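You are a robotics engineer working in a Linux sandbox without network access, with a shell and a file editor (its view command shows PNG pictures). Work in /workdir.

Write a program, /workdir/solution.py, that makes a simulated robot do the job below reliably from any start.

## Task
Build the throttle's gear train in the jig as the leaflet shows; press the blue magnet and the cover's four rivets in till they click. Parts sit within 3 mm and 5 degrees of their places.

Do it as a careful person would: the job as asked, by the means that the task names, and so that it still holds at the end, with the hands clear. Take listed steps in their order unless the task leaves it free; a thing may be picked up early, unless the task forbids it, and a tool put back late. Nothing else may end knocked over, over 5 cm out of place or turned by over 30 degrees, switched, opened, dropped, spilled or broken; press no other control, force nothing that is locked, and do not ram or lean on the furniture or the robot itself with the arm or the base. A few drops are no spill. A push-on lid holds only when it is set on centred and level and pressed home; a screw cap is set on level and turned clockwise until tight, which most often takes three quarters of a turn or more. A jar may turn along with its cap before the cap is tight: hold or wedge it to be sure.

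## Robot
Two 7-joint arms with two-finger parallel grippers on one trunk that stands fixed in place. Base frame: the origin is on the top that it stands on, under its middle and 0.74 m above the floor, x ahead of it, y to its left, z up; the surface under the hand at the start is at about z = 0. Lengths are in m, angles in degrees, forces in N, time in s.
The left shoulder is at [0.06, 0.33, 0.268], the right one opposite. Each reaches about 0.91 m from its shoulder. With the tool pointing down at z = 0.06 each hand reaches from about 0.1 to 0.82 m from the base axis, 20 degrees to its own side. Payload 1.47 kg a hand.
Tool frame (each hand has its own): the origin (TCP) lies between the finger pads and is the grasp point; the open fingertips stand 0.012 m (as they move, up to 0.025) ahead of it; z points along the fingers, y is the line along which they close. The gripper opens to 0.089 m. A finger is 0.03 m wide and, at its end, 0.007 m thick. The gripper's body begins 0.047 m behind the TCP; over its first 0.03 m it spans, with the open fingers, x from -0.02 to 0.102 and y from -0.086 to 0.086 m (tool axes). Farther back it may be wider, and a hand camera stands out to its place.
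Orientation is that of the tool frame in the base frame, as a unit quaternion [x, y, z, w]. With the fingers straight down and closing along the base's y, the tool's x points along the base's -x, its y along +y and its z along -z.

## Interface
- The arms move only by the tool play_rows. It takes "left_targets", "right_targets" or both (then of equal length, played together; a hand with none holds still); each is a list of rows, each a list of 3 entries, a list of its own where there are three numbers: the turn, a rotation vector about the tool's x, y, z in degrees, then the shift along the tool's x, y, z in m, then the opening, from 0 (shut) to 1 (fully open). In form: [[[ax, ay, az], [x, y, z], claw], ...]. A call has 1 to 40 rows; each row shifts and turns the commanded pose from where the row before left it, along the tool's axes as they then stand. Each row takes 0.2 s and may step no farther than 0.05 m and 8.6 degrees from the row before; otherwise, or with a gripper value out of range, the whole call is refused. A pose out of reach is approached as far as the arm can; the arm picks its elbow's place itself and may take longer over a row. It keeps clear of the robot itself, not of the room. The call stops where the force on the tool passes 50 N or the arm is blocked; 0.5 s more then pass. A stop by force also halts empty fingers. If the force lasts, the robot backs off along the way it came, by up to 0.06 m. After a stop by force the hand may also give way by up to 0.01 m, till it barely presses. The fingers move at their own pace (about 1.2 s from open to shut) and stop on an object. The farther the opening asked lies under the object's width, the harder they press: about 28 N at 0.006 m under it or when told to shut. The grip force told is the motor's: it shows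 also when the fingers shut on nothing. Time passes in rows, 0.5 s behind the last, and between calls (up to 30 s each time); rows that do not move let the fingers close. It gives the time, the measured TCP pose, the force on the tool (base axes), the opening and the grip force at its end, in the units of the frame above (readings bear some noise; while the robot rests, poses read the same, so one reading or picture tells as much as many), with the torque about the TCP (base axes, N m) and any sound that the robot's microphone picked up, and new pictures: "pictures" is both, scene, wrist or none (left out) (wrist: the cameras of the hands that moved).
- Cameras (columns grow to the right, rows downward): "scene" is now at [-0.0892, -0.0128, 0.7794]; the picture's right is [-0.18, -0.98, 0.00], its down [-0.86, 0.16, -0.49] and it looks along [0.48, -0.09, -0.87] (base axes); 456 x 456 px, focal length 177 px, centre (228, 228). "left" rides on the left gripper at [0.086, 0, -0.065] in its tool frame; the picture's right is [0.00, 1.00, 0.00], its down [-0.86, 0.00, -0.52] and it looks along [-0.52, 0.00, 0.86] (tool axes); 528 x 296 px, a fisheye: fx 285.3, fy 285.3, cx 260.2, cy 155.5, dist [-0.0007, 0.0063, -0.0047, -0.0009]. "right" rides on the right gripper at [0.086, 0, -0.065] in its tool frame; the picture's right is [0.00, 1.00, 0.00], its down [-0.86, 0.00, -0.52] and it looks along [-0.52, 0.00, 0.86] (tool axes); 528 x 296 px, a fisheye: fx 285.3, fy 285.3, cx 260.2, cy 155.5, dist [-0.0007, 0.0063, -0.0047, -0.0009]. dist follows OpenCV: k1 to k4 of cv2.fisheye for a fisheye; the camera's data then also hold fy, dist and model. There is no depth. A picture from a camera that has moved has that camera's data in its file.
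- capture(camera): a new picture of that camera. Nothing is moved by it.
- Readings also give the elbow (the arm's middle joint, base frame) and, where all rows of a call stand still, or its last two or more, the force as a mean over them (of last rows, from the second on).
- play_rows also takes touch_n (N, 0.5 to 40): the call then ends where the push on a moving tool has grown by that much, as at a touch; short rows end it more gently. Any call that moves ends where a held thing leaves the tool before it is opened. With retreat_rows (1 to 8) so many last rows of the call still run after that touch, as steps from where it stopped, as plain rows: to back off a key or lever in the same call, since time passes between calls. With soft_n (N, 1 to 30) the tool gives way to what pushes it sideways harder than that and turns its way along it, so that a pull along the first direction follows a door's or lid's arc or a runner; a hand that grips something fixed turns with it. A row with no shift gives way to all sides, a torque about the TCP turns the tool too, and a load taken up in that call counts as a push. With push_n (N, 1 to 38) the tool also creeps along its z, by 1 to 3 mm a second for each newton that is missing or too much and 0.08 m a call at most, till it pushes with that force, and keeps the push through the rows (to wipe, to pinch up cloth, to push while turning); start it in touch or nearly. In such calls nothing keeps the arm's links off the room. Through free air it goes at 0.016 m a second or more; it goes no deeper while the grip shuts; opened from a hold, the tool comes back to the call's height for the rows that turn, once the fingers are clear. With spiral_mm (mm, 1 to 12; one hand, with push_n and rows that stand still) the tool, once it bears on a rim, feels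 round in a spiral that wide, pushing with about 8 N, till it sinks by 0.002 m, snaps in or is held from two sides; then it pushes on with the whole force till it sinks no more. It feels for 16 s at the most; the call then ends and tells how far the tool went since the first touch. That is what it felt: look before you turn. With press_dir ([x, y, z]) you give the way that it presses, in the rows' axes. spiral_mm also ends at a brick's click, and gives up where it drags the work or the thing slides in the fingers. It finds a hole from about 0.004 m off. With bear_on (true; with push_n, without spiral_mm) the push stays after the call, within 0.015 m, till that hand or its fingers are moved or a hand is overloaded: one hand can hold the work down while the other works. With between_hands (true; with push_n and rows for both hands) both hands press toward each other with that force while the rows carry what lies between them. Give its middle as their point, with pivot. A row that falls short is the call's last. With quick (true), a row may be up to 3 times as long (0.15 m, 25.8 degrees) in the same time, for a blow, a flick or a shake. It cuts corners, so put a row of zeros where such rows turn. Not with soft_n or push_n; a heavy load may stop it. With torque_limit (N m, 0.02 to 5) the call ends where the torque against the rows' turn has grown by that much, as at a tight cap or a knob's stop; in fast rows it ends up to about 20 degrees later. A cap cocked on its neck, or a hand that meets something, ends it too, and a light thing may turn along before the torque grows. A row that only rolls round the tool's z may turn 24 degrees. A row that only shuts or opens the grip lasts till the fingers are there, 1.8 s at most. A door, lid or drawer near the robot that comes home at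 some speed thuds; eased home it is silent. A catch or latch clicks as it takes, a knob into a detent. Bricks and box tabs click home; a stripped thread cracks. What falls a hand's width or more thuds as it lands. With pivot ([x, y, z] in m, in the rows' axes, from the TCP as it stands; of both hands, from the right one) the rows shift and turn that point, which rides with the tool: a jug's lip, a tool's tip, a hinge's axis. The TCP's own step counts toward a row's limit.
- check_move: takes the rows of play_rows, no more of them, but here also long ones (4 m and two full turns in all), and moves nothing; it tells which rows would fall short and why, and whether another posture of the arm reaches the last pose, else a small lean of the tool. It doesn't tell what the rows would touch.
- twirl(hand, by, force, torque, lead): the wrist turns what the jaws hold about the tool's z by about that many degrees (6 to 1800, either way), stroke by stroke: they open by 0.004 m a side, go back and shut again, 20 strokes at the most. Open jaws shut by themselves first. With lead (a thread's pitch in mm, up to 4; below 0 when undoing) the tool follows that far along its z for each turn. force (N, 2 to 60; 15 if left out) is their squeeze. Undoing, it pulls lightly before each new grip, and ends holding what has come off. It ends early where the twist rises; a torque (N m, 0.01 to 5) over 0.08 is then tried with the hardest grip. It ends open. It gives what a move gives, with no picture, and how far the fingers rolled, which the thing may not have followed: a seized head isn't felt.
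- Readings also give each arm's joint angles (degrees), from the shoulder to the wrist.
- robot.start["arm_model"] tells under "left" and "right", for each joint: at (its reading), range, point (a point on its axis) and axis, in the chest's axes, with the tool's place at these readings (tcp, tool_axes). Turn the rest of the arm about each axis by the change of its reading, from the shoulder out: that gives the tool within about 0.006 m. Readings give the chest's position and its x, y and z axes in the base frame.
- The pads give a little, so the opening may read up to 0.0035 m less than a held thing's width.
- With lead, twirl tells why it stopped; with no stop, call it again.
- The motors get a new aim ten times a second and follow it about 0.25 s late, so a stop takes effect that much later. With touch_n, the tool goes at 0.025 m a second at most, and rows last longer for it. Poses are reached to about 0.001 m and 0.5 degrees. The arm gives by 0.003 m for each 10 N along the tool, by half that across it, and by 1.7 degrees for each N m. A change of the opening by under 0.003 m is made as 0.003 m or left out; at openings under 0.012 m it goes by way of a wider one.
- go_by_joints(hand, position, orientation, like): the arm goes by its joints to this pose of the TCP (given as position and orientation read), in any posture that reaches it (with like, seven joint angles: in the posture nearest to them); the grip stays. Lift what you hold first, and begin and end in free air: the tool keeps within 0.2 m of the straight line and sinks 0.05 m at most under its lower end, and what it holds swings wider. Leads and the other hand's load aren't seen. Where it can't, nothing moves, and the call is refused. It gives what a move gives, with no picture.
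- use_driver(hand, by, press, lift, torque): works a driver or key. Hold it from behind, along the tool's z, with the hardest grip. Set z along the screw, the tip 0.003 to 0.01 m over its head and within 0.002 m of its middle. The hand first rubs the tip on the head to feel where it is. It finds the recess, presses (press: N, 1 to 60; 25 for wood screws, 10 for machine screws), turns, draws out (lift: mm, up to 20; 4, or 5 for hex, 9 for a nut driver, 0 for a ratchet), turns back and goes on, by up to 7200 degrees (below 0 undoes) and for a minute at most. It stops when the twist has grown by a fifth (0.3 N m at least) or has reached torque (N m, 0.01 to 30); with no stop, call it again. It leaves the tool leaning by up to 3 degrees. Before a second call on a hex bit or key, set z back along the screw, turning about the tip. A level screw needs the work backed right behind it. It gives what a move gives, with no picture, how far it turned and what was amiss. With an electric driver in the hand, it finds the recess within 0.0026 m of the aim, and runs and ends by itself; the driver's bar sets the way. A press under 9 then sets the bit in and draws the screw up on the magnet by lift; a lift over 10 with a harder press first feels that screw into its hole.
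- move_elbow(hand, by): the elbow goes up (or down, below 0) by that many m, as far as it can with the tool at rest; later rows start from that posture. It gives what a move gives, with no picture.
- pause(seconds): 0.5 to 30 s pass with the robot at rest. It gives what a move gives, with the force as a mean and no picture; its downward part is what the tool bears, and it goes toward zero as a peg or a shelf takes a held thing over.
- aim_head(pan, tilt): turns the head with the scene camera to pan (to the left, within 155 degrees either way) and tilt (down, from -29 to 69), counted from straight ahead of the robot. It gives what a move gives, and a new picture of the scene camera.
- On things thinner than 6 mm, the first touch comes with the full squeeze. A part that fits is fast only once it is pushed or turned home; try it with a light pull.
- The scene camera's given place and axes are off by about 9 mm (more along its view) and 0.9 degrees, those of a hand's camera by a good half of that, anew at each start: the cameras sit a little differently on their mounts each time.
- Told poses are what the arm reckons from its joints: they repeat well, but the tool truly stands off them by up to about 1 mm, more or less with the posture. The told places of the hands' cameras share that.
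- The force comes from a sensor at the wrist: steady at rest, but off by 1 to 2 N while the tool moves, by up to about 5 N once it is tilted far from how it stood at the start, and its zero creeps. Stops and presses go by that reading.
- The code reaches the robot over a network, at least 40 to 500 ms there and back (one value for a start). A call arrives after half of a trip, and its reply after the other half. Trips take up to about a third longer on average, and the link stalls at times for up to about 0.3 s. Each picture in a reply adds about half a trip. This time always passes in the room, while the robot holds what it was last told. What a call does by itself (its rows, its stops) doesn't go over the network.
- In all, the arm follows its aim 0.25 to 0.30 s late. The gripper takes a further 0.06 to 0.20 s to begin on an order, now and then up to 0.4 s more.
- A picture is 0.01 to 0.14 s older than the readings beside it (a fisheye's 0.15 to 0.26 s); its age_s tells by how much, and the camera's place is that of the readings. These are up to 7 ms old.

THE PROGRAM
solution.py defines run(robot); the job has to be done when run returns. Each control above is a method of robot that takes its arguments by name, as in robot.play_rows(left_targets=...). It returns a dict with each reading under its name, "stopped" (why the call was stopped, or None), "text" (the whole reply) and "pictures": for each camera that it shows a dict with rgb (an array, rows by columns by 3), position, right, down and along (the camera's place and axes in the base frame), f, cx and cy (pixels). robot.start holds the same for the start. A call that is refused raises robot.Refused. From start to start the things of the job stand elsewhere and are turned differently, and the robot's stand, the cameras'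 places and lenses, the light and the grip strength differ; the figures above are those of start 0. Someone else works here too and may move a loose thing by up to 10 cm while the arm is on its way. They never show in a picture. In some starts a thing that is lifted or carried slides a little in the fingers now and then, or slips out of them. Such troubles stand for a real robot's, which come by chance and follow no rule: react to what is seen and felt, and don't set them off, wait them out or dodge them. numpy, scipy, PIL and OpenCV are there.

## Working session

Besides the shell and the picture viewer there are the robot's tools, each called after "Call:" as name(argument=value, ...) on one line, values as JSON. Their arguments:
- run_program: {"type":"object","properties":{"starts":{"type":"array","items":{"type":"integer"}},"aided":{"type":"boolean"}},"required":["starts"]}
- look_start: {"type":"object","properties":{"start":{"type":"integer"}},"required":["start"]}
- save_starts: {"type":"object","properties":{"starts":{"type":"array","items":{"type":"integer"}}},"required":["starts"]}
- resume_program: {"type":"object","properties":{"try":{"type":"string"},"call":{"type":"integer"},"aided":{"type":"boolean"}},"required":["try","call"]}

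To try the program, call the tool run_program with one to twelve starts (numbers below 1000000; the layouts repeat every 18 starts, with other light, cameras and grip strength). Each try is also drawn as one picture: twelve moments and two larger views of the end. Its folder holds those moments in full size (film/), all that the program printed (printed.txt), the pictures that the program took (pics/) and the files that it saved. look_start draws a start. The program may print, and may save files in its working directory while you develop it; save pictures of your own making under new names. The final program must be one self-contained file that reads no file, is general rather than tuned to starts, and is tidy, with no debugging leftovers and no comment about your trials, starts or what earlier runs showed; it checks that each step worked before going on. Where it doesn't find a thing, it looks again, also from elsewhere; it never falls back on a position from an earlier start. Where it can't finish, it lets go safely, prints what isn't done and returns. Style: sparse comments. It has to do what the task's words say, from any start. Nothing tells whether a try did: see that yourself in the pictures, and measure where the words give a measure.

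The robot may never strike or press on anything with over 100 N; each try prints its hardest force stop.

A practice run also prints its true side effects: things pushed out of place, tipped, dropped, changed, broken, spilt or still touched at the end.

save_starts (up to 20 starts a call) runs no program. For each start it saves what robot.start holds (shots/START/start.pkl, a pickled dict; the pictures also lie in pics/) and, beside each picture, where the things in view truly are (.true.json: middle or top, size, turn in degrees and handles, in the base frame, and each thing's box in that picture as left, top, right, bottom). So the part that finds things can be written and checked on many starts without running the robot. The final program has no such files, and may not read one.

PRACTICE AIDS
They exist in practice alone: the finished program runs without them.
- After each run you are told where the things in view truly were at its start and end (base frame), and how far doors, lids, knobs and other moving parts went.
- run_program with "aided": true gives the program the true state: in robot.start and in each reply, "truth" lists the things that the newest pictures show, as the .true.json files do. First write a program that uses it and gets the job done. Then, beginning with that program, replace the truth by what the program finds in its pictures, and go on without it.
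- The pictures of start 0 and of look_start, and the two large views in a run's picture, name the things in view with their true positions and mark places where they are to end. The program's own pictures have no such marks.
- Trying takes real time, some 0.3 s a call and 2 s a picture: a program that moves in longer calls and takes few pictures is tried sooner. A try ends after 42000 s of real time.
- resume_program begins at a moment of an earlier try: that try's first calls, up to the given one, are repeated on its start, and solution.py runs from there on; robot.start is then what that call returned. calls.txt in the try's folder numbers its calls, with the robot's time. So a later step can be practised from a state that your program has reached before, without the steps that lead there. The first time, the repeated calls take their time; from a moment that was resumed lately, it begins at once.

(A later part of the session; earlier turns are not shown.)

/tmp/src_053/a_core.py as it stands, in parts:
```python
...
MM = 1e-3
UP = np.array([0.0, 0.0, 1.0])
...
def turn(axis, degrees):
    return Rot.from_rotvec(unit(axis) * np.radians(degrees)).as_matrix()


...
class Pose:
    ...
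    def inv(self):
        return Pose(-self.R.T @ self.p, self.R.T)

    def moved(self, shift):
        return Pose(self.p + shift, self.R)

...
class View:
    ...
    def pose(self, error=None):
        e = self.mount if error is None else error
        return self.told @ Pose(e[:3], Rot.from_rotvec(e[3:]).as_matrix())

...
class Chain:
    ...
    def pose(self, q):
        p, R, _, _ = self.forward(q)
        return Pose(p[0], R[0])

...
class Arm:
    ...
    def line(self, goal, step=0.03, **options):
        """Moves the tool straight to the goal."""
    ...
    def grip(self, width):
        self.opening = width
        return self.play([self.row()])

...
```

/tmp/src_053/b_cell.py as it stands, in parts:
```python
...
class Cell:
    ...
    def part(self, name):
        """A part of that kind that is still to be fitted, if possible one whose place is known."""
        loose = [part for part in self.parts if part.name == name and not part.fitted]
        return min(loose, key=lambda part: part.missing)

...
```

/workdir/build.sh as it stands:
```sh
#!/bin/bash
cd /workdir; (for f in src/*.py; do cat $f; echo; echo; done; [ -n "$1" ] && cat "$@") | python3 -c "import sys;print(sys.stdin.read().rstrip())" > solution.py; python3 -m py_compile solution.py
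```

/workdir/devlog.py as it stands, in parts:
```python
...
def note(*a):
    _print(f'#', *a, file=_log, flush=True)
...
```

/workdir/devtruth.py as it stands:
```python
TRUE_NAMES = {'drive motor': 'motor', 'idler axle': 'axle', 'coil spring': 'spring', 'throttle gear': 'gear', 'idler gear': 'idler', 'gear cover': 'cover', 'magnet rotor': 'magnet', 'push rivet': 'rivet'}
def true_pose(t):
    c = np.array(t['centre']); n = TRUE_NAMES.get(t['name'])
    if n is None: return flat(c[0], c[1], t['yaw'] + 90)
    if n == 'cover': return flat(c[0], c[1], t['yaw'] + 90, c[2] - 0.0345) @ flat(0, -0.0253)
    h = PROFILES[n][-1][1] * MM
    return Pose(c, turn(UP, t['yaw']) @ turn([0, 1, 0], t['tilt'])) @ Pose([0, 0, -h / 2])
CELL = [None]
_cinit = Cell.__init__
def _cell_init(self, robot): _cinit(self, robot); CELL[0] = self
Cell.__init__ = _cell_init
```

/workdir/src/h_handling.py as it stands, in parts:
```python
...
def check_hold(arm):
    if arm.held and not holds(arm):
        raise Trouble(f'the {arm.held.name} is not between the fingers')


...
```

```bash
cd /workdir && sed -n '/^399 /,/^414 /p' runs/053_start1061/log.txt | cut -c1-230; echo; sed -n '/^514 /,/^562 /p' runs/053_start1061/log.txt | cut -c1-200; sed -n '/def swing_to/,/def grip/p' src/a_core.py; sed -n '/def strain/,/def solve/p' src/a_core.py
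```

```text
399 t853.0 c181 r1143 l swing_to<follow<travel<look_at   p [361.1, -134.7, 85.4] F [0.6, 0.0, -1.5] w 18.9 g 0.1 J[ 58  31   1  98  -6  59 -28] 
400 t853.0 c181 r1144 l look<look<look_at<inspect   p [361.1, -134.7, 85.4] F [0.6, 0.0, -1.5] w 18.9 g None  taken
# inspect rivet 0.96 err [ 0.5  1.4 -0. ] tilt 90/90 yaw 60/150.0
# plan left (14, 3) 5.2 [-22.7   0.   28.7] 26 [0. 0. 1.]
401 t858.8 c185 r1157 l grip<take<fetch<fit_part 1  p [360.9, -134.7, 85.2] F [0.7, 0.2, -1.1] w 25.7 g 0.1  
402 t862.1 c186 r1161 l swing_to<follow<travel<take   p [370.3, -102.6, 100.0] F [0.2, -0.2, -0.6] w 25.7 g 0.1 J[  -2   28   46  122   43   37 -116] 
403 t863.2 c186 r1162 l swing_to<follow<travel<take   p [370.5, -103.3, 74.6] F [0.3, -0.6, -0.5] w 25.7 g 0.1 J[   0   32   45  122   42   34 -117] 
404 t863.2 c186 r1163 l look<look<take<fetch   p [370.5, -103.3, 74.6] F [0.3, -0.6, -0.5] w 25.7 g None  taken
# hover rivet 0.98 1.0 [0.47 0.39 0.  ] err [ 1.   1.8 -0. ] tilt 90/90 yaw 60/150.0 True
405 t864.7 c186 r1164 l line<settle<take<fetch 1  p [370.8, -102.8, 65.5] F [0.7, -0.5, -0.1] w 25.7 g 0.1  
406 t867.3 c186 r1166 l line<take<fetch<fit_part 9 {'touch_n': 6} p [371.0, -102.8, 30.7] F [-0.1, -0.5, -0.9] w 25.7 g 0.0  
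407 t869.4 c186 r1168 l grip<take<fetch<fit_part 1  p [371.0, -102.8, 30.8] F [-0.2, -0.5, -0.7] w 13.6 g 19.2  
408 t869.4 c186 r1169 l look<look<see_gripped<take   p [371.0, -102.8, 30.8] F [-0.2, -0.5, -0.7] w 13.6 g None  taken
# gripped v_408_see_gripped rivet 0.93 0.69 [ 0.2 -0.   0.2] TRUE [1.4 0.3 1.5] tilt 90/90
409 t872.7 c186 r1174 l line<lift<take<fetch 9 {'touch_n': 10} p [370.8, -102.2, 75.5] F [0.1, -0.9, -0.8] w 13.6 g 19.3  
410 t876.3 c188 r1182 l swing_to<follow<travel<carry   p [346.5, -84.5, 81.3] F [-0.8, -1.2, -0.9] w 5.9 g 0.0 J[ 12  18  38 132  35  25 -92] stopped (left hand): the held thing left the tool; the commanded pose is now the measure
# OTHER POSTURE [ 38.  19.   0. 100.   6. 106.   7.] [ 12.  18.  38. 132.  35.  25. -92.]
# rivet: stopped (left hand): the held thing left the tool
411 t877.5 c188 r1183 l grip<recover<fit_part<run 1  p [347.6, -83.4, 80.5] F [0.4, -0.4, -0.7] w 18.0 g 0.0  
412 t880.2 c188 r1186 l line<lift<recover<fit_part 9 {'touch_n': 10} p [348.2, -83.8, 125.9] F [0.5, -0.3, -1.1] w 18.0 g 0.1  
# STATE 412 rivet
413 t882.5 c188 r1189 l swing_to<follow<travel<look_at   p [363.7, -57.9, 280.8] F [0.4, -0.6, -0.5] w 18.0 g 0.1 J[ 26  -2  14 116  35  65 -96] 
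414 t882.5 c188 r1190 l look<look<look_at<seek   p [363.7, -57.9, 280.8] F [0.4, -0.6, -0.5] w 18.0 g None  taken

514 t1113.1 c258 r1517 r swing_to<follow<park<travel   p [434.1, -224.6, 251.5] F [1.2, 0.5, 0.5] w 0.0 g 22.5 J[-14 -18  21 131  19  68 -51] 
515 t1116.0 c258 r1520 r swing_to<follow<park<travel   p [195.9, -563.7, 347.8] F [1.0, 0.5, 1.0] w 0.0 g 22.6 J[-58 -40  -1 132  -1  89   1] 
516 t1118.8 c258 r1524 l swing_to<follow<travel<look_at   p [259.4, 329.9, 347.5] F [-0.5, 0.0, -1.3] w 18.9 g 0.1 J[  0 -55   0 138   0  96   0] 
517 t1120.7 c258 r1526 l swing_to<follow<travel<look_at   p [88.1, 138.0, 81.8] F [0.2, 0.9, -1.9] w 18.9 g 0.1 J[ 35 -30  44 163  27  65  -6] 
518 t1120.7 c258 r1527 l look<look<look_at<inspect   p [88.1, 138.0, 81.8] F [0.2, 0.9, -1.9] w 18.9 g None  taken
# inspect rivet 0.92 err [ 0.4  1.1 -0. ] tilt 90/90 yaw 167/-12.0
# relay rivet left (6, 6) 16.0 48 [ 0.49 -0.14  0.01] 90
519 t1152.3 c294 r1598 l grip<take<lay_anew<fetch 1  p [88.2, 138.0, 81.8] F [0.1, 0.5, -1.8] w 12.7 g 0.1  
520 t1154.6 c294 r1600 l swing_to<follow<travel<take   p [84.4, 152.3, 74.0] F [0.0, 0.5, -1.7] w 12.7 g 0.1 J[ 49 -35  44 168  20  60  58] 
521 t1154.6 c294 r1601 l look<look<take<lay_anew   p [84.4, 152.3, 74.0] F [0.0, 0.5, -1.7] w 12.7 g None  taken
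# hover rivet 0.98 0.38 [-1.55  1.31  0.  ] err [-1.2  2.4 -0. ] tilt 90/90 yaw 166/-12.0 True
522 t1156.2 c294 r1603 l line<settle<take<lay_anew 1  p [82.8, 153.6, 64.5] F [0.0, 0.7, -1.6] w 12.7 g 0.0  
523 t1158.8 c294 r1607 l line<take<lay_anew<fetch 9 {'touch_n': 6} p [82.4, 152.9, 31.3] F [0.1, 0.5, -1.1] w 12.7 g 0.2  
524 t1159.8 c294 r1608 l line<settle<take<lay_anew 1  p [82.3, 152.5, 31.5] F [-0.1, 0.6, -1.2] w 12.7 g 0.5  
525 t1160.8 c294 r1610 l line<settle<take<lay_anew 1  p [83.1, 154.0, 30.5] F [-0.3, 0.7, -1.9] w 12.7 g 0.0  
526 t1162.8 c294 r1612 l line<take<lay_anew<fetch 7 {'touch_n': 3} p [82.2, 153.6, 27.2] F [0.1, 0.7, -1.3] w 12.7 g 0.1  stopped in row 6 (left hand): TOUCH
527 t1164.2 c294 r1613 l grip<take<lay_anew<fetch 1  p [82.2, 153.6, 27.1] F [0.0, 0.6, -1.7] w 5.9 g 27.2  
528 t1164.2 c294 r1614 l look<look<see_gripped<take   p [82.2, 153.6, 27.1] F [0.0, 0.6, -1.7] w 5.9 g None  taken
# gripped v_528_see_gripped rivet 0.98 0.13 [ 2.3 -0.   0. ] TRUE [ 0.5  0.7 -0.5] tilt 89/90
529 t1167.3 c294 r1618 l line<lift<take<lay_anew 9 {'touch_n': 10} p [82.3, 153.2, 69.7] F [-0.3, 1.3, -1.8] w 0.0 g 23.0  stopped in row 9 (left hand): the held thing left the tool; the commanded pos
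# rivet: the rivet is not between the fingers
530 t1168.7 c294 r1619 l grip<recover<fit_part<run 1  p [82.4, 153.3, 69.7] F [-0.2, 0.8, -1.7] w 12.1 g 0.0  
531 t1171.4 c294 r1622 l line<lift<recover<fit_part 9 {'touch_n': 10} p [82.1, 153.5, 115.4] F [0.0, 0.3, -2.0] w 12.1 g 0.1  
# STATE 531 rivet
532 t1173.9 c295 r1625 l swing_to<follow<travel<look_at   p [100.5, 146.4, 281.2] F [-0.3, -0.2, -1.3] w 12.1 g 0.0 J[ 36 -88  27 157  24  93  16] 
533 t1173.9 c295 r1626 l look<look<look_at<seek   p [100.5, 146.4, 281.2] F [-0.3, -0.2, -1.3] w 12.1 g None  taken
534 t1179.5 c296 r1631 l swing_to<follow<travel<look_at   p [93.4, 161.9, 83.2] F [-0.2, 0.0, -1.9] w 12.1 g 0.1 J[  61  -22   -1  165   16   65 -160] 
535 t1179.5 c296 r1632 l look<look<look_at<inspect   p [93.4, 161.9, 83.2] F [-0.2, 0.0, -1.9] w 12.1 g None  taken
536 t1182.8 c297 r1636 l swing_to<follow<travel<look_at   p [305.7, 158.0, 347.9] F [-0.3, 0.0, -1.5] w 12.1 g 0.1 J[  36  -35   -1  128    0   86 -115] 
537 t1185.9 c297 r1638 l swing_to<follow<travel<look_at   p [73.0, 155.8, 87.5] F [-0.1, 0.3, -1.5] w 12.1 g 0.0 J[ 36 -40  46 166  32  71  -9] 
538 t1185.9 c297 r1639 l look<look<look_at<inspect   p [73.0, 155.8, 87.5] F [-0.1, 0.3, -1.5] w 12.1 g None  taken
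# inspect rivet 0.92 err [0.1 2.5 0. ] tilt 180/180 yaw -175/-156.0
# relay rivet right (6, 10) 19.6 48 [ 0.29 -0.19  0.01] 90
539 t1218.5 c356 r1758 r grip<take<lay_anew<fetch 1  p [194.7, -563.8, 347.6] F [0.6, 0.3, 0.3] w 18.0 g 0.2  
540 t1221.2 c357 r1761 l swing_to<follow<park<travel   p [297.4, 247.6, 230.0] F [-0.2, -0.1, -1.2] w 12.1 g 0.1 J[-13 -40  24 146  17  82  -5] 
541 t1223.9 c357 r1763 l swing_to<follow<park<travel   p [195.5, 563.8, 371.8] F [-0.2, -0.5, -1.4] w 12.1 g 0.0 J[-58 -39  -1 127  -1  92   1] 
542 t1225.8 c357 r1765 l swing_to<follow<park<travel   p [194.5, 564.4, 347.3] F [0.0, -0.4, -1.2] w 12.1 g 0.0 J[-58 -40  -2 132  -1  89   1] 
# rivet: no free way for the arm
# STATE 542 rivet
543 t1245.7 c373 r1808 l swing_to<follow<travel<look_at   p [305.2, 157.6, 347.6] F [-0.1, -0.4, -1.6] w 12.1 g 0.0 J[  35  -34    0  128    0   86 -114] 
544 t1247.6 c373 r1810 l swing_to<follow<travel<look_at   p [92.1, 161.5, 82.8] F [-0.1, 0.2, -1.9] w 12.1 g 0.1 J[  60  -22    0  165   17   65 -161] 
545 t1247.6 c373 r1811 l look<look<look_at<inspect   p [92.1, 161.5, 82.8] F [-0.1, 0.2, -1.9] w 12.1 g None  taken
546 t1250.9 c374 r1816 l swing_to<follow<travel<look_at   p [305.7, 157.9, 347.9] F [-0.3, -0.2, -1.6] w 12.1 g 0.1 J[  36  -35   -1  128    0   86 -114] 
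547 t1254.0 c374 r1819 l swing_to<follow<travel<look_at   p [73.4, 154.8, 87.9] F [0.1, -0.1, -1.7] w 12.1 g 0.1 J[ 36 -39  46 166  32  71  -8] 
548 t1254.0 c374 r1820 l look<look<look_at<inspect   p [73.4, 154.8, 87.9] F [0.1, -0.1, -1.7] w 12.1 g None  taken
# inspect rivet 0.91 err [0.5 1.8 0. ] tilt 180/180 yaw -179/-156.0
# relay rivet right (6, 10) 21.9 48 [ 0.29 -0.19  0.01] 90
549 t1286.5 c436 r1943 l swing_to<follow<park<travel   p [297.1, 246.7, 229.5] F [-0.6, -0.8, -1.6] w 12.1 g 0.1 J[-13 -40  24 146  17  82  -5] 
550 t1288.6 c436 r1945 l swing_to<follow<park<travel   p [194.0, 563.8, 372.8] F [-0.7, 0.1, -1.9] w 12.1 g 0.0 J[-59 -39  -1 127   0  93   1] 
551 t1289.7 c436 r1946 l swing_to<follow<park<travel   p [195.2, 564.3, 347.8] F [-0.3, -0.5, -1.4] w 12.1 g 0.0 J[-59 -40  -1 132   0  89   1] 
552 t1308.5 c452 r1982 r swing_to<follow<travel<take   p [305.8, -157.2, 347.6] F [0.6, 0.1, 0.7] w 18.0 g 0.1 J[ 32 -34   2 128   1  86  94] 
553 t1310.6 c452 r1984 r swing_to<follow<travel<take   p [23.0, 115.2, 58.5] F [1.9, -0.6, 1.5] w 18.0 g 0.0 J[ 35  20  50 137  36  32  86] 
554 t1311.7 c452 r1985 r swing_to<follow<travel<take   p [74.5, 171.6, 78.1] F [1.3, -0.2, 1.1] w 18.0 g 0.0 J[ 36  22  46 130  29  28  83] 
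555 t1311.7 c452 r1986 r look<look<take<lay_anew   p [74.5, 171.6, 78.1] F [1.3, -0.2, 1.1] w 18.0 g None  taken
# hover rivet 0.9 1.0 [-2.46 -0.61 -0.  ] err [-2.   1.2  0. ] tilt 180/180 yaw -180/-156.0 False
556 t1313.3 c452 r1988 r line<settle<take<lay_anew 1  p [73.8, 170.1, 67.9] F [1.8, -0.2, 1.5] w 18.0 g 0.0  
557 t1315.9 c452 r1991 r line<take<lay_anew<fetch 9 {'touch_n': 6} p [72.7, 170.8, 33.4] F [2.0, -0.5, 1.3] w 18.0 g 0.1  
558 t1316.9 c452 r1992 r line<settle<take<lay_anew 1  p [73.7, 169.9, 33.4] F [1.7, -0.4, 1.4] w 18.0 g 0.0  
559 t1317.9 c452 r1993 r line<settle<take<lay_anew 1  p [73.6, 171.0, 33.5] F [1.6, -0.3, 1.1] w 18.0 g 0.0  
560 t1319.5 c452 r1995 r grip<take<lay_anew<fetch 1  p [73.6, 171.0, 33.4] F [1.8, -0.3, 1.2] w 5.9 g 26.9  
561 t1319.5 c452 r1997 r look<look<see_gripped<take   p [73.6, 171.0, 33.4] F [1.8, -0.3, 1.2] w 5.9 g None  taken
# gripped v_561_see_gripped rivet 0.01 0.0 [ 1.9  0.  -1.1] TRUE [ 0.  -0.2 -0. ] tilt 179/180
# aslant [-45.   0.   0.]
562 t1321.6 c452 r2000 r line<lift<take<lay_anew 3 {'touch_n': 10} p [73.6, 170.7, 43.5] F [1.8, -0.5, 1.2] w 5.9 g 26.9  
    def swing_to(self, q, halvings=2):
        goal = self.chain.pose(q)
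        try:
            reply = self.call('go_by_joints', hand=self.hand, position=(goal.p - self.offset).tolist(),
                              orientation=Rot.from_matrix(goal.R).as_quat().tolist(), like=[float(v) for v in q])
        except Refusal:
            if not halvings:
                raise
            self.swing_to((self.joints + q) / 2, halvings - 1)
            return self.swing_to(q, halvings - 1)
        self.aim = self.pose if reply['stopped'] else goal
        if reply['stopped'] or norm(self.pose.p - goal.p) > 5 * MM:
            self.aim = self.pose
            raise Trouble((reply['stopped'] or 'the arm did not get there').split(';')[0])
        if np.abs(np.subtract(*self.chain.link_balls([q, self.joints])[0])).max() > 0.04:
            raise Trouble('the arm took another posture')

    def grip(self, width):
    def strain(self, q):
        """Low for an easy posture with the elbow up, infinite at a joint's limit or with the arm folded or rearing."""
        room = np.minimum(q - self.limits[:, 0], self.limits[:, 1] - q)
        tight = (np.maximum(0, 1 - room / [50, 30, 50, 15, 40, 30, 55]) ** 2).sum(1)
        cost = 3 * tight + (q[:, 2] / 70) ** 2 + (q[:, 4] / 130) ** 2 + np.maximum(0, 1 - q[:, 3] / 50) ** 2 * 6
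        cost += 5 * np.maximum(0, 1 - np.abs(q[:, 5]) / 25) ** 2 + 0.6 * (q[:, 5] < 0)
        folded = q[:, 3] > 171.5 - 6 * np.abs(np.sin(np.radians(q[:, 4])))
        rearing = q[:, 1] + q[:, 3] < 65
        return np.where((room > [8, 6, 8, 3, 8, 6, 8]).all(1) & ~folded & ~rearing, cost, np.inf)

    def postures(self, poses):
        """For each pose a few postures and their strains."""
        options = [(0, 0, 50), (45, 0, 50), (-45, 0, 50), (0, 100, 60), (0, -100, 60), (0, 0, -40)]
        seeds = []
        for pose in poses:
            wrist = pose.p - 0.25 * pose.axis - self.shoulder
            first = heading(wrist) * np.sign(self.axes[0, 2])
            seeds += [[first, 0, third, 130, fifth, sixth, 0] for third, fifth, sixth in options]
        seeds = np.array(seeds, float)
        goals = [pose for pose in poses for _ in options]
        _, R, _, axes = self.forward(seeds)
        want = np.array([g.R[:, 1] for g in goals])
        seeds[:, 6] = np.degrees(np.arctan2((np.cross(R[:, :, 1], want) * axes[:, 6]).sum(1),
                                            (R[:, :, 1] * want).sum(1)))
        q, cost = self.solve(goals, seeds)
        return q.reshape(len(poses), -1, 7), cost.reshape(len(poses), -1)

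    def link_balls(self, q):
        """Centres of balls along upper arm, forearm and wrist, and their radii."""
        p, R, points, axes = self.forward(q)
        shoulder, elbow, wrist = points[:, 1], points[:, 3], points[:, 5]
        flange = p - 0.25 * R[:, :, 2]
        bend = wrist + axes[:, 4] * (((elbow - wrist) * axes[:, 4]).sum(1, keepdims=True) * 0.65)
        runs = [(shoulder, elbow, 5, 0.075), (elbow, bend, 3, 0.07), (bend, wrist, 5, 0.052), (wrist, flange, 3, 0.05)]
        centres = [a + f * (b - a) for a, b, n, _ in runs for f in np.linspace(0, 1, n + 1)[1:]]
        centres += [wrist + s * 0.035 * axes[:, 5] for s in (-1, 1)]
        return np.stack(centres, 1), np.array([r for _, _, n, r in runs for _ in range(n)] + [0.05, 0.05])


class Arm:
    def __init__(self, robot, hand, readings):
        self.robot, self.hand, self.readings = robot, hand, readings
        self.chain = Chain(robot.start, hand)
        self.mount, self.offset = np.zeros(6), np.zeros(3)
        self.aim = self.pose
        self.opening = self.width
        self.held = self.parking = self.jig = None
        self.clicks, self.knocks, self.trail = 0, 0, []

    def read(self, name):
        return np.array(self.readings[f'{self.hand}_{name}'], float)

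    @property
    def pose(self):
        return Pose(self.read('position') + self.offset, Rot.from_quat(self.read('orientation')).as_matrix())

    @property
    def joints(self):
        return self.read('joint angles')

    @property
    def width(self):
        return float(self.read('gripper_width'))

    @property
    def force(self):
        return self.read('contact_force')

    def call(self, control, **arguments):
        try:
            reply = getattr(self.robot, control)(**arguments)
        except self.robot.Refused as refusal:
            raise Refusal(f'a move was refused: {refusal}')
        self.readings.update(reply)
        self.clicks += any('snap' in line or 'click' in line for line in reply['text'].split('\n') if 'heard' in line)
        self.knocks += any(word in (reply['stopped'] or '') for word in ('its limit', 'blocked'))
        return reply

    def play(self, rows, **options):
        return self.call('play_rows', **{f'{self.hand}_targets': rows}, **options)

    def row(self, rotation=(0, 0, 0), shift=(0, 0, 0)):
        return [[float(v) for v in rotation], [float(v) for v in shift], min(1.0, self.opening / FULL_OPEN)]

    def line(self, goal, step=0.03, **options):
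        """Moves the tool straight to the goal."""
        start = self.aim
        rotation = Rot.from_matrix(start.R.T @ goal.R).as_rotvec()
        n = int(np.clip(np.ceil(max(norm(goal.p - start.p) / step, np.degrees(norm(rotation)) / 7)), 1, 40))
        rows = [self.row(np.degrees(rotation) / n,
                         (goal.p - start.p) / n @ start.R @ Rot.from_rotvec(rotation * i / n).as_matrix())
                for i in range(n)]
        reply = self.play(rows, **options)
        self.aim = self.pose if reply['stopped'] else goal
        return reply

    def settle(self, goal, within=0.6 * MM, tries=3):
        """Moves in free air till the measured pose is the goal."""
        if norm(goal.p - self.aim.p) > 2 * MM or goal.angle_to(self.aim) > 1:
            if self.line(goal)['stopped']:
                raise Trouble('the hand met something')
        for _ in range(tries):
            miss, askew = goal.p - self.pose.p, self.pose.angle_to(goal) > 0.6
            if norm(miss * [1, 1, 0.5]) < within and not askew:
                break
            R = goal.R @ self.pose.R.T @ self.aim.R if askew else self.aim.R
            if self.line(Pose(self.aim.p + miss * (1 if norm(miss) > 1.2 * MM else 0.7), R))['stopped']:
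                raise Trouble('the hand met something')
        if norm(goal.p - self.pose.p) > 2.5 * MM:
            raise Trouble('a pose is out of reach')
        if norm(self.aim.p - self.pose.p) > 1.5 * MM or self.aim.angle_to(self.pose) > 1:
            self.aim = self.pose

    def swing_to(self, q, halvings=2):
        goal = self.chain.pose(q)
        try:
            reply = self.call('go_by_joints', hand=self.hand, position=(goal.p - self.offset).tolist(),
                              orientation=Rot.from_matrix(goal.R).as_quat().tolist(), like=[float(v) for v in q])
        except Refusal:
            if not halvings:
                raise
            self.swing_to((self.joints + q) / 2, halvings - 1)
            return self.swing_to(q, halvings - 1)
        self.aim = self.pose if reply['stopped'] else goal
        if reply['stopped'] or norm(self.pose.p - goal.p) > 5 * MM:
            self.aim = self.pose
            raise Trouble((reply['stopped'] or 'the arm did not get there').split(';')[0])
        if np.abs(np.subtract(*self.chain.link_balls([q, self.joints])[0])).max() > 0.04:
            raise Trouble('the arm took another posture')

    def grip(self, width):
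        self.opening = width
        return self.play([self.row()])

    def look(self):
        picture = self.call('capture', camera=self.hand)['pictures'][self.hand]
        return View(dict(picture, position=picture['position'] + self.offset), self.mount, self.pose, self.width)

    def correct(self, shift):
        """Takes account of the tool standing off its told place by that much."""
        self.offset += shift
        self.chain.points += shift
        self.chain.tool, self.aim = self.chain.tool.moved(shift), self.aim.moved(shift)
```

```bash
cd /workdir && cat > devaxle.py <<'E'
# dev only: lets the axle fall once near its holder, and fits only the axle
import random
ORDER = ['axle']
_take0, _once = take, []
def take(cell, part, plan):
    _take0(cell, part, plan)
    if part.name == 'axle' and not _once:
        _once.append(1)
        arm, rnd = plan.pick.arm, random.Random(round(float(cell.jig.p[0] + cell.jig.p[1]) * 1e6))
        side = rnd.choice([0.002, 0.004, 0.012, 0.025])
        arm.line(arm.aim.moved(turn(UP, rnd.uniform(-170, -10)) @ [side, 0, rnd.uniform(-0.01, 0.01)]))
        keep = arm.opening
        arm.grip(0.013); arm.grip(keep)
        note('DROP', part.name, np.round(cell.jig.inv() @ arm.pose.p / MM))
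        check_hold(arm)
E
./build.sh devlog.py devtruth.py devstate.py devaxle.py
```

```text
(no output)
```

Call:
run_program(starts=[1080,1081,1082,1083,1084,1085,1086,1087], aided=true)

```text
start 1080: the program ran to its end; ended at 266 s after 109 calls; force stops 0; side effects: none; picture: runs/055_start1080/film.png
truly, at the start (base frame, m): drive motor middle [0.489, -0.106, 0.032], turned -82.0 degrees; idler axle middle [0.4, 0.295, 0.029], turned -90.0 degrees; coil spring middle [0.324, 0.11, 0.006], turned -151.0 degrees; throttle gear middle [0.245, 0.247, 0.008], turned 172.0 degrees; idler gear middle [0.444, 0.235, 0.014], turned 157.0 degrees; gear cover middle [0.434, -0.424, 0.035], turned 62.0 degrees; magnet rotor middle [0.273, 0.084, 0.007], turned 11.0 degrees; push rivet middle [0.182, 0.087, 0.007], turned 28.0 degrees; push rivet middle [0.456, 0.09, 0.007], turned 145.0 degrees; push rivet middle [0.336, -0.191, 0.007], turned -77.0 degrees; push rivet middle [0.461, -0.224, 0.007], turned -100.0 degrees; gear train leaflet middle [0.657, -0.057, 0.133], turned -86.0 degrees
truly, at the end (base frame, m): drive motor middle [0.489, -0.106, 0.032], turned -82.0 degrees; idler axle middle [0.36, -0.017, 0.095], turned 53.0 degrees; coil spring middle [0.324, 0.11, 0.006], turned -151.0 degrees; throttle gear middle [0.245, 0.247, 0.008], turned 172.0 degrees; idler gear middle [0.444, 0.235, 0.014], turned 157.0 degrees; gear cover middle [0.434, -0.424, 0.035], turned 62.0 degrees; magnet rotor middle [0.273, 0.084, 0.007], turned 11.0 degrees; push rivet middle [0.182, 0.087, 0.007], turned 28.0 degrees; push rivet middle [0.456, 0.09, 0.007], turned 145.0 degrees; push rivet middle [0.336, -0.191, 0.007], turned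 -77.0 degrees; push rivet middle [0.461, -0.224, 0.007], turned -100.0 degrees
axle: the axle is not between the fingers
The gear train is built; the magnet and all four rivets clicked.

start 1081: the program ran to its end; ended at 308 s after 118 calls; force stops 0; side effects: none; picture: runs/055_start1081/film.png
truly, at the start (base frame, m): drive motor middle [0.23, 0.006, 0.032], turned 37.0 degrees; idler axle middle [0.35, 0.245, 0.029], turned -90.0 degrees; throttle gear middle [0.185, 0.085, 0.008], turned 38.0 degrees; idler gear middle [0.274, 0.064, 0.014], turned -43.0 degrees; gear cover middle [0.395, -0.279, 0.035], turned -31.0 degrees; magnet rotor middle [0.226, -0.123, 0.007], turned -19.0 degrees; push rivet middle [0.304, -0.422, 0.007], turned -35.0 degrees; push rivet middle [0.112, -0.095, 0.007], turned 82.0 degrees; push rivet middle [0.277, -0.507, 0.007], turned 177.0 degrees; push rivet middle [0.136, 0.015, 0.007], turned 13.0 degrees; gear train leaflet middle [0.621, -0.003, 0.133], turned -92.0 degrees
truly, at the end (base frame, m): drive motor middle [0.23, 0.006, 0.032], turned 37.0 degrees; idler axle middle [0.31, -0.067, 0.095], turned -78.0 degrees; coil spring middle [0.273, 0.068, 0.006], turned -87.0 degrees; throttle gear middle [0.185, 0.085, 0.008], turned 38.0 degrees; idler gear middle [0.274, 0.064, 0.014], turned -43.0 degrees; gear cover middle [0.395, -0.279, 0.035], turned -31.0 degrees; magnet rotor middle [0.226, -0.123, 0.007], turned -19.0 degrees; push rivet middle [0.304, -0.422, 0.007], turned -35.0 degrees; push rivet middle [0.112, -0.095, 0.007], turned 82.0 degrees; push rivet middle [0.277, -0.507, 0.007], turned 177.0 degrees; push rivet middle [0.136, 0.015, 0.007], turned 13.0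 degrees
axle: the axle is not between the fingers
The gear train is built; the magnet and all four rivets clicked.

start 1082: the program ran to its end; ended at 291 s after 129 calls; force stops 0; side effects: none; picture: runs/055_start1082/film.png
truly, at the start (base frame, m): drive motor middle [0.247, 0.141, 0.032], turned -120.0 degrees; idler axle middle [0.35, 0.345, 0.029], turned -90.0 degrees; coil spring middle [0.204, 0.047, 0.006], turned -161.0 degrees; throttle gear middle [0.474, 0.281, 0.008], turned 88.0 degrees; idler gear middle [0.385, 0.131, 0.014], turned -134.0 degrees; gear cover middle [0.409, -0.305, 0.035], turned 158.0 degrees; magnet rotor middle [0.465, -0.193, 0.007], turned -79.0 degrees; push rivet middle [0.199, -0.353, 0.007], turned -118.0 degrees; push rivet middle [0.119, 0.023, 0.007], turned -87.0 degrees; push rivet middle [0.211, -0.077, 0.007], turned 115.0 degrees; push rivet middle [0.291, -0.248, 0.007], turned -120.0 degrees; gear train leaflet middle [0.617, -0.017, 0.133], turned -90.0 degrees
truly, at the end (base frame, m): drive motor middle [0.247, 0.141, 0.032], turned -120.0 degrees; idler axle middle [0.31, 0.033, 0.095], turned -120.0 degrees; coil spring middle [0.204, 0.047, 0.006], turned -161.0 degrees; throttle gear middle [0.474, 0.281, 0.008], turned 88.0 degrees; idler gear middle [0.385, 0.131, 0.014], turned -134.0 degrees; gear cover middle [0.409, -0.305, 0.035], turned 158.0 degrees; magnet rotor middle [0.465, -0.193, 0.007], turned -79.0 degrees; push rivet middle [0.199, -0.353, 0.007], turned -118.0 degrees; push rivet middle [0.119, 0.023, 0.007], turned -87.0 degrees; push rivet middle [0.211, -0.077, 0.007], turned 115.0 degrees; push rivet middle [0.291, -0.248, 0.007], turned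 -120.0 degrees
axle: the axle is not between the fingers
The gear train is built; the magnet and all four rivets clicked.

start 1083: the program ran to its end; ended at 286 s after 116 calls; force stops 0; side effects: none; picture: runs/055_start1083/film.png
truly, at the start (base frame, m): drive motor middle [0.431, 0.276, 0.032], turned 83.0 degrees; idler axle middle [0.35, 0.395, 0.029], turned -90.0 degrees; coil spring middle [0.157, 0.23, 0.006], turned -123.0 degrees; throttle gear middle [0.403, 0.496, 0.008], turned 136.0 degrees; idler gear middle [0.296, 0.227, 0.014], turned 8.0 degrees; gear cover middle [0.349, -0.274, 0.035], turned 1.0 degrees; magnet rotor middle [0.24, -0.02, 0.007], turned 71.0 degrees; push rivet middle [0.442, 0.059, 0.007], turned 145.0 degrees; push rivet middle [0.388, -0.039, 0.007], turned -20.0 degrees; push rivet middle [0.459, 0.0, 0.007], turned 53.0 degrees; push rivet middle [0.176, -0.034, 0.007], turned -1.0 degrees; gear train leaflet middle [0.607, 0.072, 0.133], turned -89.0 degrees
truly, at the end (base frame, m): drive motor middle [0.431, 0.276, 0.032], turned 83.0 degrees; idler axle middle [0.31, 0.083, 0.095], turned -132.0 degrees; coil spring middle [0.157, 0.23, 0.006], turned -123.0 degrees; throttle gear middle [0.403, 0.496, 0.008], turned 136.0 degrees; idler gear middle [0.296, 0.227, 0.014], turned 8.0 degrees; gear cover middle [0.349, -0.274, 0.035], turned 1.0 degrees; magnet rotor middle [0.24, -0.02, 0.007], turned 71.0 degrees; push rivet middle [0.442, 0.059, 0.007], turned 145.0 degrees; push rivet middle [0.388, -0.039, 0.007], turned -20.0 degrees; push rivet middle [0.459, 0.0, 0.007], turned 53.0 degrees; push rivet middle [0.176, -0.034, 0.007], turned -1.0 degrees
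axle: the axle is not between the fingers
axle: the axle is no longer in its holder
The gear train is built; the magnet and all four rivets clicked.

start 1084: the program ran to its end; ended at 337 s after 141 calls; force stops 0; side effects: none; picture: runs/055_start1084/film.png
truly, at the start (base frame, m): drive motor middle [0.474, 0.026, 0.032], turned 110.0 degrees; idler axle middle [0.4, 0.395, 0.029], turned -90.0 degrees; coil spring middle [0.203, 0.09, 0.006], turned 91.0 degrees; throttle gear middle [0.455, 0.236, 0.008], turned -42.0 degrees; idler gear middle [0.49, 0.232, 0.014], turned 4.0 degrees; gear cover middle [0.154, -0.121, 0.035], turned 157.0 degrees; magnet rotor middle [0.494, -0.106, 0.007], turned 55.0 degrees; push rivet middle [0.359, 0.229, 0.007], turned -78.0 degrees; push rivet middle [0.338, -0.06, 0.007], turned 20.0 degrees; push rivet middle [0.318, -0.025, 0.013], turned -95.0 degrees; push rivet middle [0.178, -0.269, 0.007], turned -31.0 degrees; gear train leaflet middle [0.662, 0.084, 0.133], turned -94.0 degrees
truly, at the end (base frame, m): drive motor middle [0.474, 0.026, 0.032], turned 110.0 degrees; idler axle middle [0.36, 0.083, 0.095], turned 104.0 degrees; coil spring middle [0.203, 0.09, 0.006], turned 91.0 degrees; throttle gear middle [0.455, 0.236, 0.008], turned -42.0 degrees; idler gear middle [0.49, 0.232, 0.014], turned 4.0 degrees; gear cover middle [0.154, -0.121, 0.035], turned 157.0 degrees; magnet rotor middle [0.494, -0.106, 0.007], turned 55.0 degrees; push rivet middle [0.359, 0.229, 0.007], turned -78.0 degrees; push rivet middle [0.338, -0.06, 0.007], turned 20.0 degrees; push rivet middle [0.318, -0.025, 0.013], turned -95.0 degrees; push rivet middle [0.178, -0.269, 0.007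], turned -31.0 degrees
axle: the axle is not between the fingers
axle: the axle is not between the fingers
The gear train is built; the magnet and all four rivets clicked.

start 1085: the program ran to its end; ended at 297 s after 119 calls; force stops 0; side effects: none; picture: runs/055_start1085/film.png
truly, at the start (base frame, m): drive motor middle [0.474, 0.349, 0.032], turned 99.0 degrees; idler axle middle [0.4, 0.295, 0.029], turned -90.0 degrees; coil spring middle [0.173, 0.272, 0.006], turned -110.0 degrees; throttle gear middle [0.163, 0.052, 0.008], turned -32.0 degrees; idler gear middle [0.24, 0.138, 0.014], turned 104.0 degrees; gear cover middle [0.407, -0.385, 0.035], turned 166.0 degrees; magnet rotor middle [0.415, -0.257, 0.007], turned -52.0 degrees; push rivet middle [0.473, -0.123, 0.007], turned 64.0 degrees; push rivet middle [0.223, -0.021, 0.007], turned 77.0 degrees; push rivet middle [0.39, -0.167, 0.007], turned 113.0 degrees; push rivet middle [0.464, -0.204, 0.007], turned -33.0 degrees; gear train leaflet middle [0.605, 0.067, 0.133], turned -88.0 degrees
truly, at the end (base frame, m): drive motor middle [0.474, 0.349, 0.032], turned 99.0 degrees; idler axle middle [0.36, -0.017, 0.095], turned -138.0 degrees; coil spring middle [0.173, 0.272, 0.006], turned -110.0 degrees; throttle gear middle [0.163, 0.052, 0.008], turned -32.0 degrees; idler gear middle [0.24, 0.138, 0.014], turned 104.0 degrees; gear cover middle [0.407, -0.385, 0.035], turned 166.0 degrees; magnet rotor middle [0.415, -0.257, 0.007], turned -52.0 degrees; push rivet middle [0.473, -0.123, 0.007], turned 64.0 degrees; push rivet middle [0.223, -0.021, 0.007], turned 77.0 degrees; push rivet middle [0.39, -0.167, 0.007], turned 113.0 degrees; push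 rivet middle [0.464, -0.204, 0.007], turned -33.0 degrees
axle: the axle is not between the fingers
The gear train is built; the magnet and all four rivets clicked.

start 1086: the program ran to its end; ended at 3139 s after 1076 calls; force stops 0; side effects: none; picture: runs/055_start1086/film.png
truly, at the start (base frame, m): drive motor middle [0.304, 0.415, 0.032], turned 172.0 degrees; idler axle middle [0.4, 0.345, 0.029], turned -90.0 degrees; coil spring middle [0.321, 0.266, 0.006], turned -63.0 degrees; throttle gear middle [0.231, 0.226, 0.008], turned 176.0 degrees; idler gear middle [0.184, 0.094, 0.014], turned -130.0 degrees; gear cover middle [0.397, -0.183, 0.035], turned -70.0 degrees; magnet rotor middle [0.35, 0.127, 0.007], turned -92.0 degrees; push rivet middle [0.389, 0.177, 0.007], turned 165.0 degrees; push rivet middle [0.24, -0.348, 0.007], turned -145.0 degrees; push rivet middle [0.246, 0.027, 0.007], turned 30.0 degrees; push rivet middle [0.328, -0.296, 0.007], turned -129.0 degrees; gear train leaflet middle [0.641, 0.115, 0.133], turned -101.0 degrees
truly, at the end (base frame, m): drive motor middle [0.304, 0.415, 0.032], turned 172.0 degrees; coil spring middle [0.321, 0.266, 0.006], turned -63.0 degrees; throttle gear middle [0.51, -0.271, 0.008], turned 55.0 degrees; idler gear middle [0.21, 0.12, 0.014], turned -114.0 degrees; gear cover middle [0.42, -0.181, 0.035], turned -60.0 degrees; push rivet middle [0.24, -0.348, 0.007], turned -145.0 degrees; push rivet middle [0.246, 0.027, 0.007], turned 30.0 degrees; push rivet middle [0.328, -0.296, 0.007], turned -129.0 degrees
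axle: the axle is not between the fingers
axle: the axle is not in its place
axle: the axle is nowhere to be seen
axle: the axle could not be measured
axle: the axle could not be measured
axle: the axle is nowhere to be seen
looking: no free way for the arm
looking: no free way for the arm
Stopped, as the axle could not be fitted. Not fitted: axle.

start 1087: the program ran to its end; ended at 254 s after 115 calls; force stops 0; side effects: none; picture: runs/055_start1087/film.png
truly, at the start (base frame, m): drive motor middle [0.37, 0.241, 0.032], turned 112.0 degrees; idler axle middle [0.3, 0.295, 0.029], turned -90.0 degrees; coil spring middle [0.172, 0.094, 0.006], turned 149.0 degrees; throttle gear middle [0.078, 0.209, 0.008], turned -13.0 degrees; idler gear middle [0.188, 0.01, 0.014], turned -167.0 degrees; gear cover middle [0.383, -0.376, 0.035], turned -87.0 degrees; magnet rotor middle [0.114, -0.048, 0.007], turned 162.0 degrees; push rivet middle [0.187, -0.038, 0.007], turned 155.0 degrees; push rivet middle [0.348, -0.133, 0.007], turned 19.0 degrees; push rivet middle [0.343, -0.194, 0.007], turned -35.0 degrees; push rivet middle [0.422, -0.116, 0.007], turned 64.0 degrees; gear train leaflet middle [0.562, -0.029, 0.133], turned -90.0 degrees
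truly, at the end (base frame, m): drive motor middle [0.37, 0.241, 0.032], turned 112.0 degrees; idler axle middle [0.26, -0.017, 0.095], turned -103.0 degrees; coil spring middle [0.172, 0.094, 0.006], turned 149.0 degrees; throttle gear middle [0.078, 0.209, 0.008], turned -13.0 degrees; idler gear middle [0.188, 0.01, 0.014], turned -167.0 degrees; gear cover middle [0.383, -0.376, 0.035], turned -87.0 degrees; magnet rotor middle [0.114, -0.048, 0.007], turned 162.0 degrees; push rivet middle [0.187, -0.038, 0.007], turned 155.0 degrees; push rivet middle [0.348, -0.133, 0.007], turned 19.0 degrees; push rivet middle [0.343, -0.194, 0.007], turned -35.0 degrees; push rivet middle [0.422, -0.116, 0.007], turned 64.0 degrees
axle: the axle is not between the fingers
The gear train is built; the magnet and all four rivets clicked.
```

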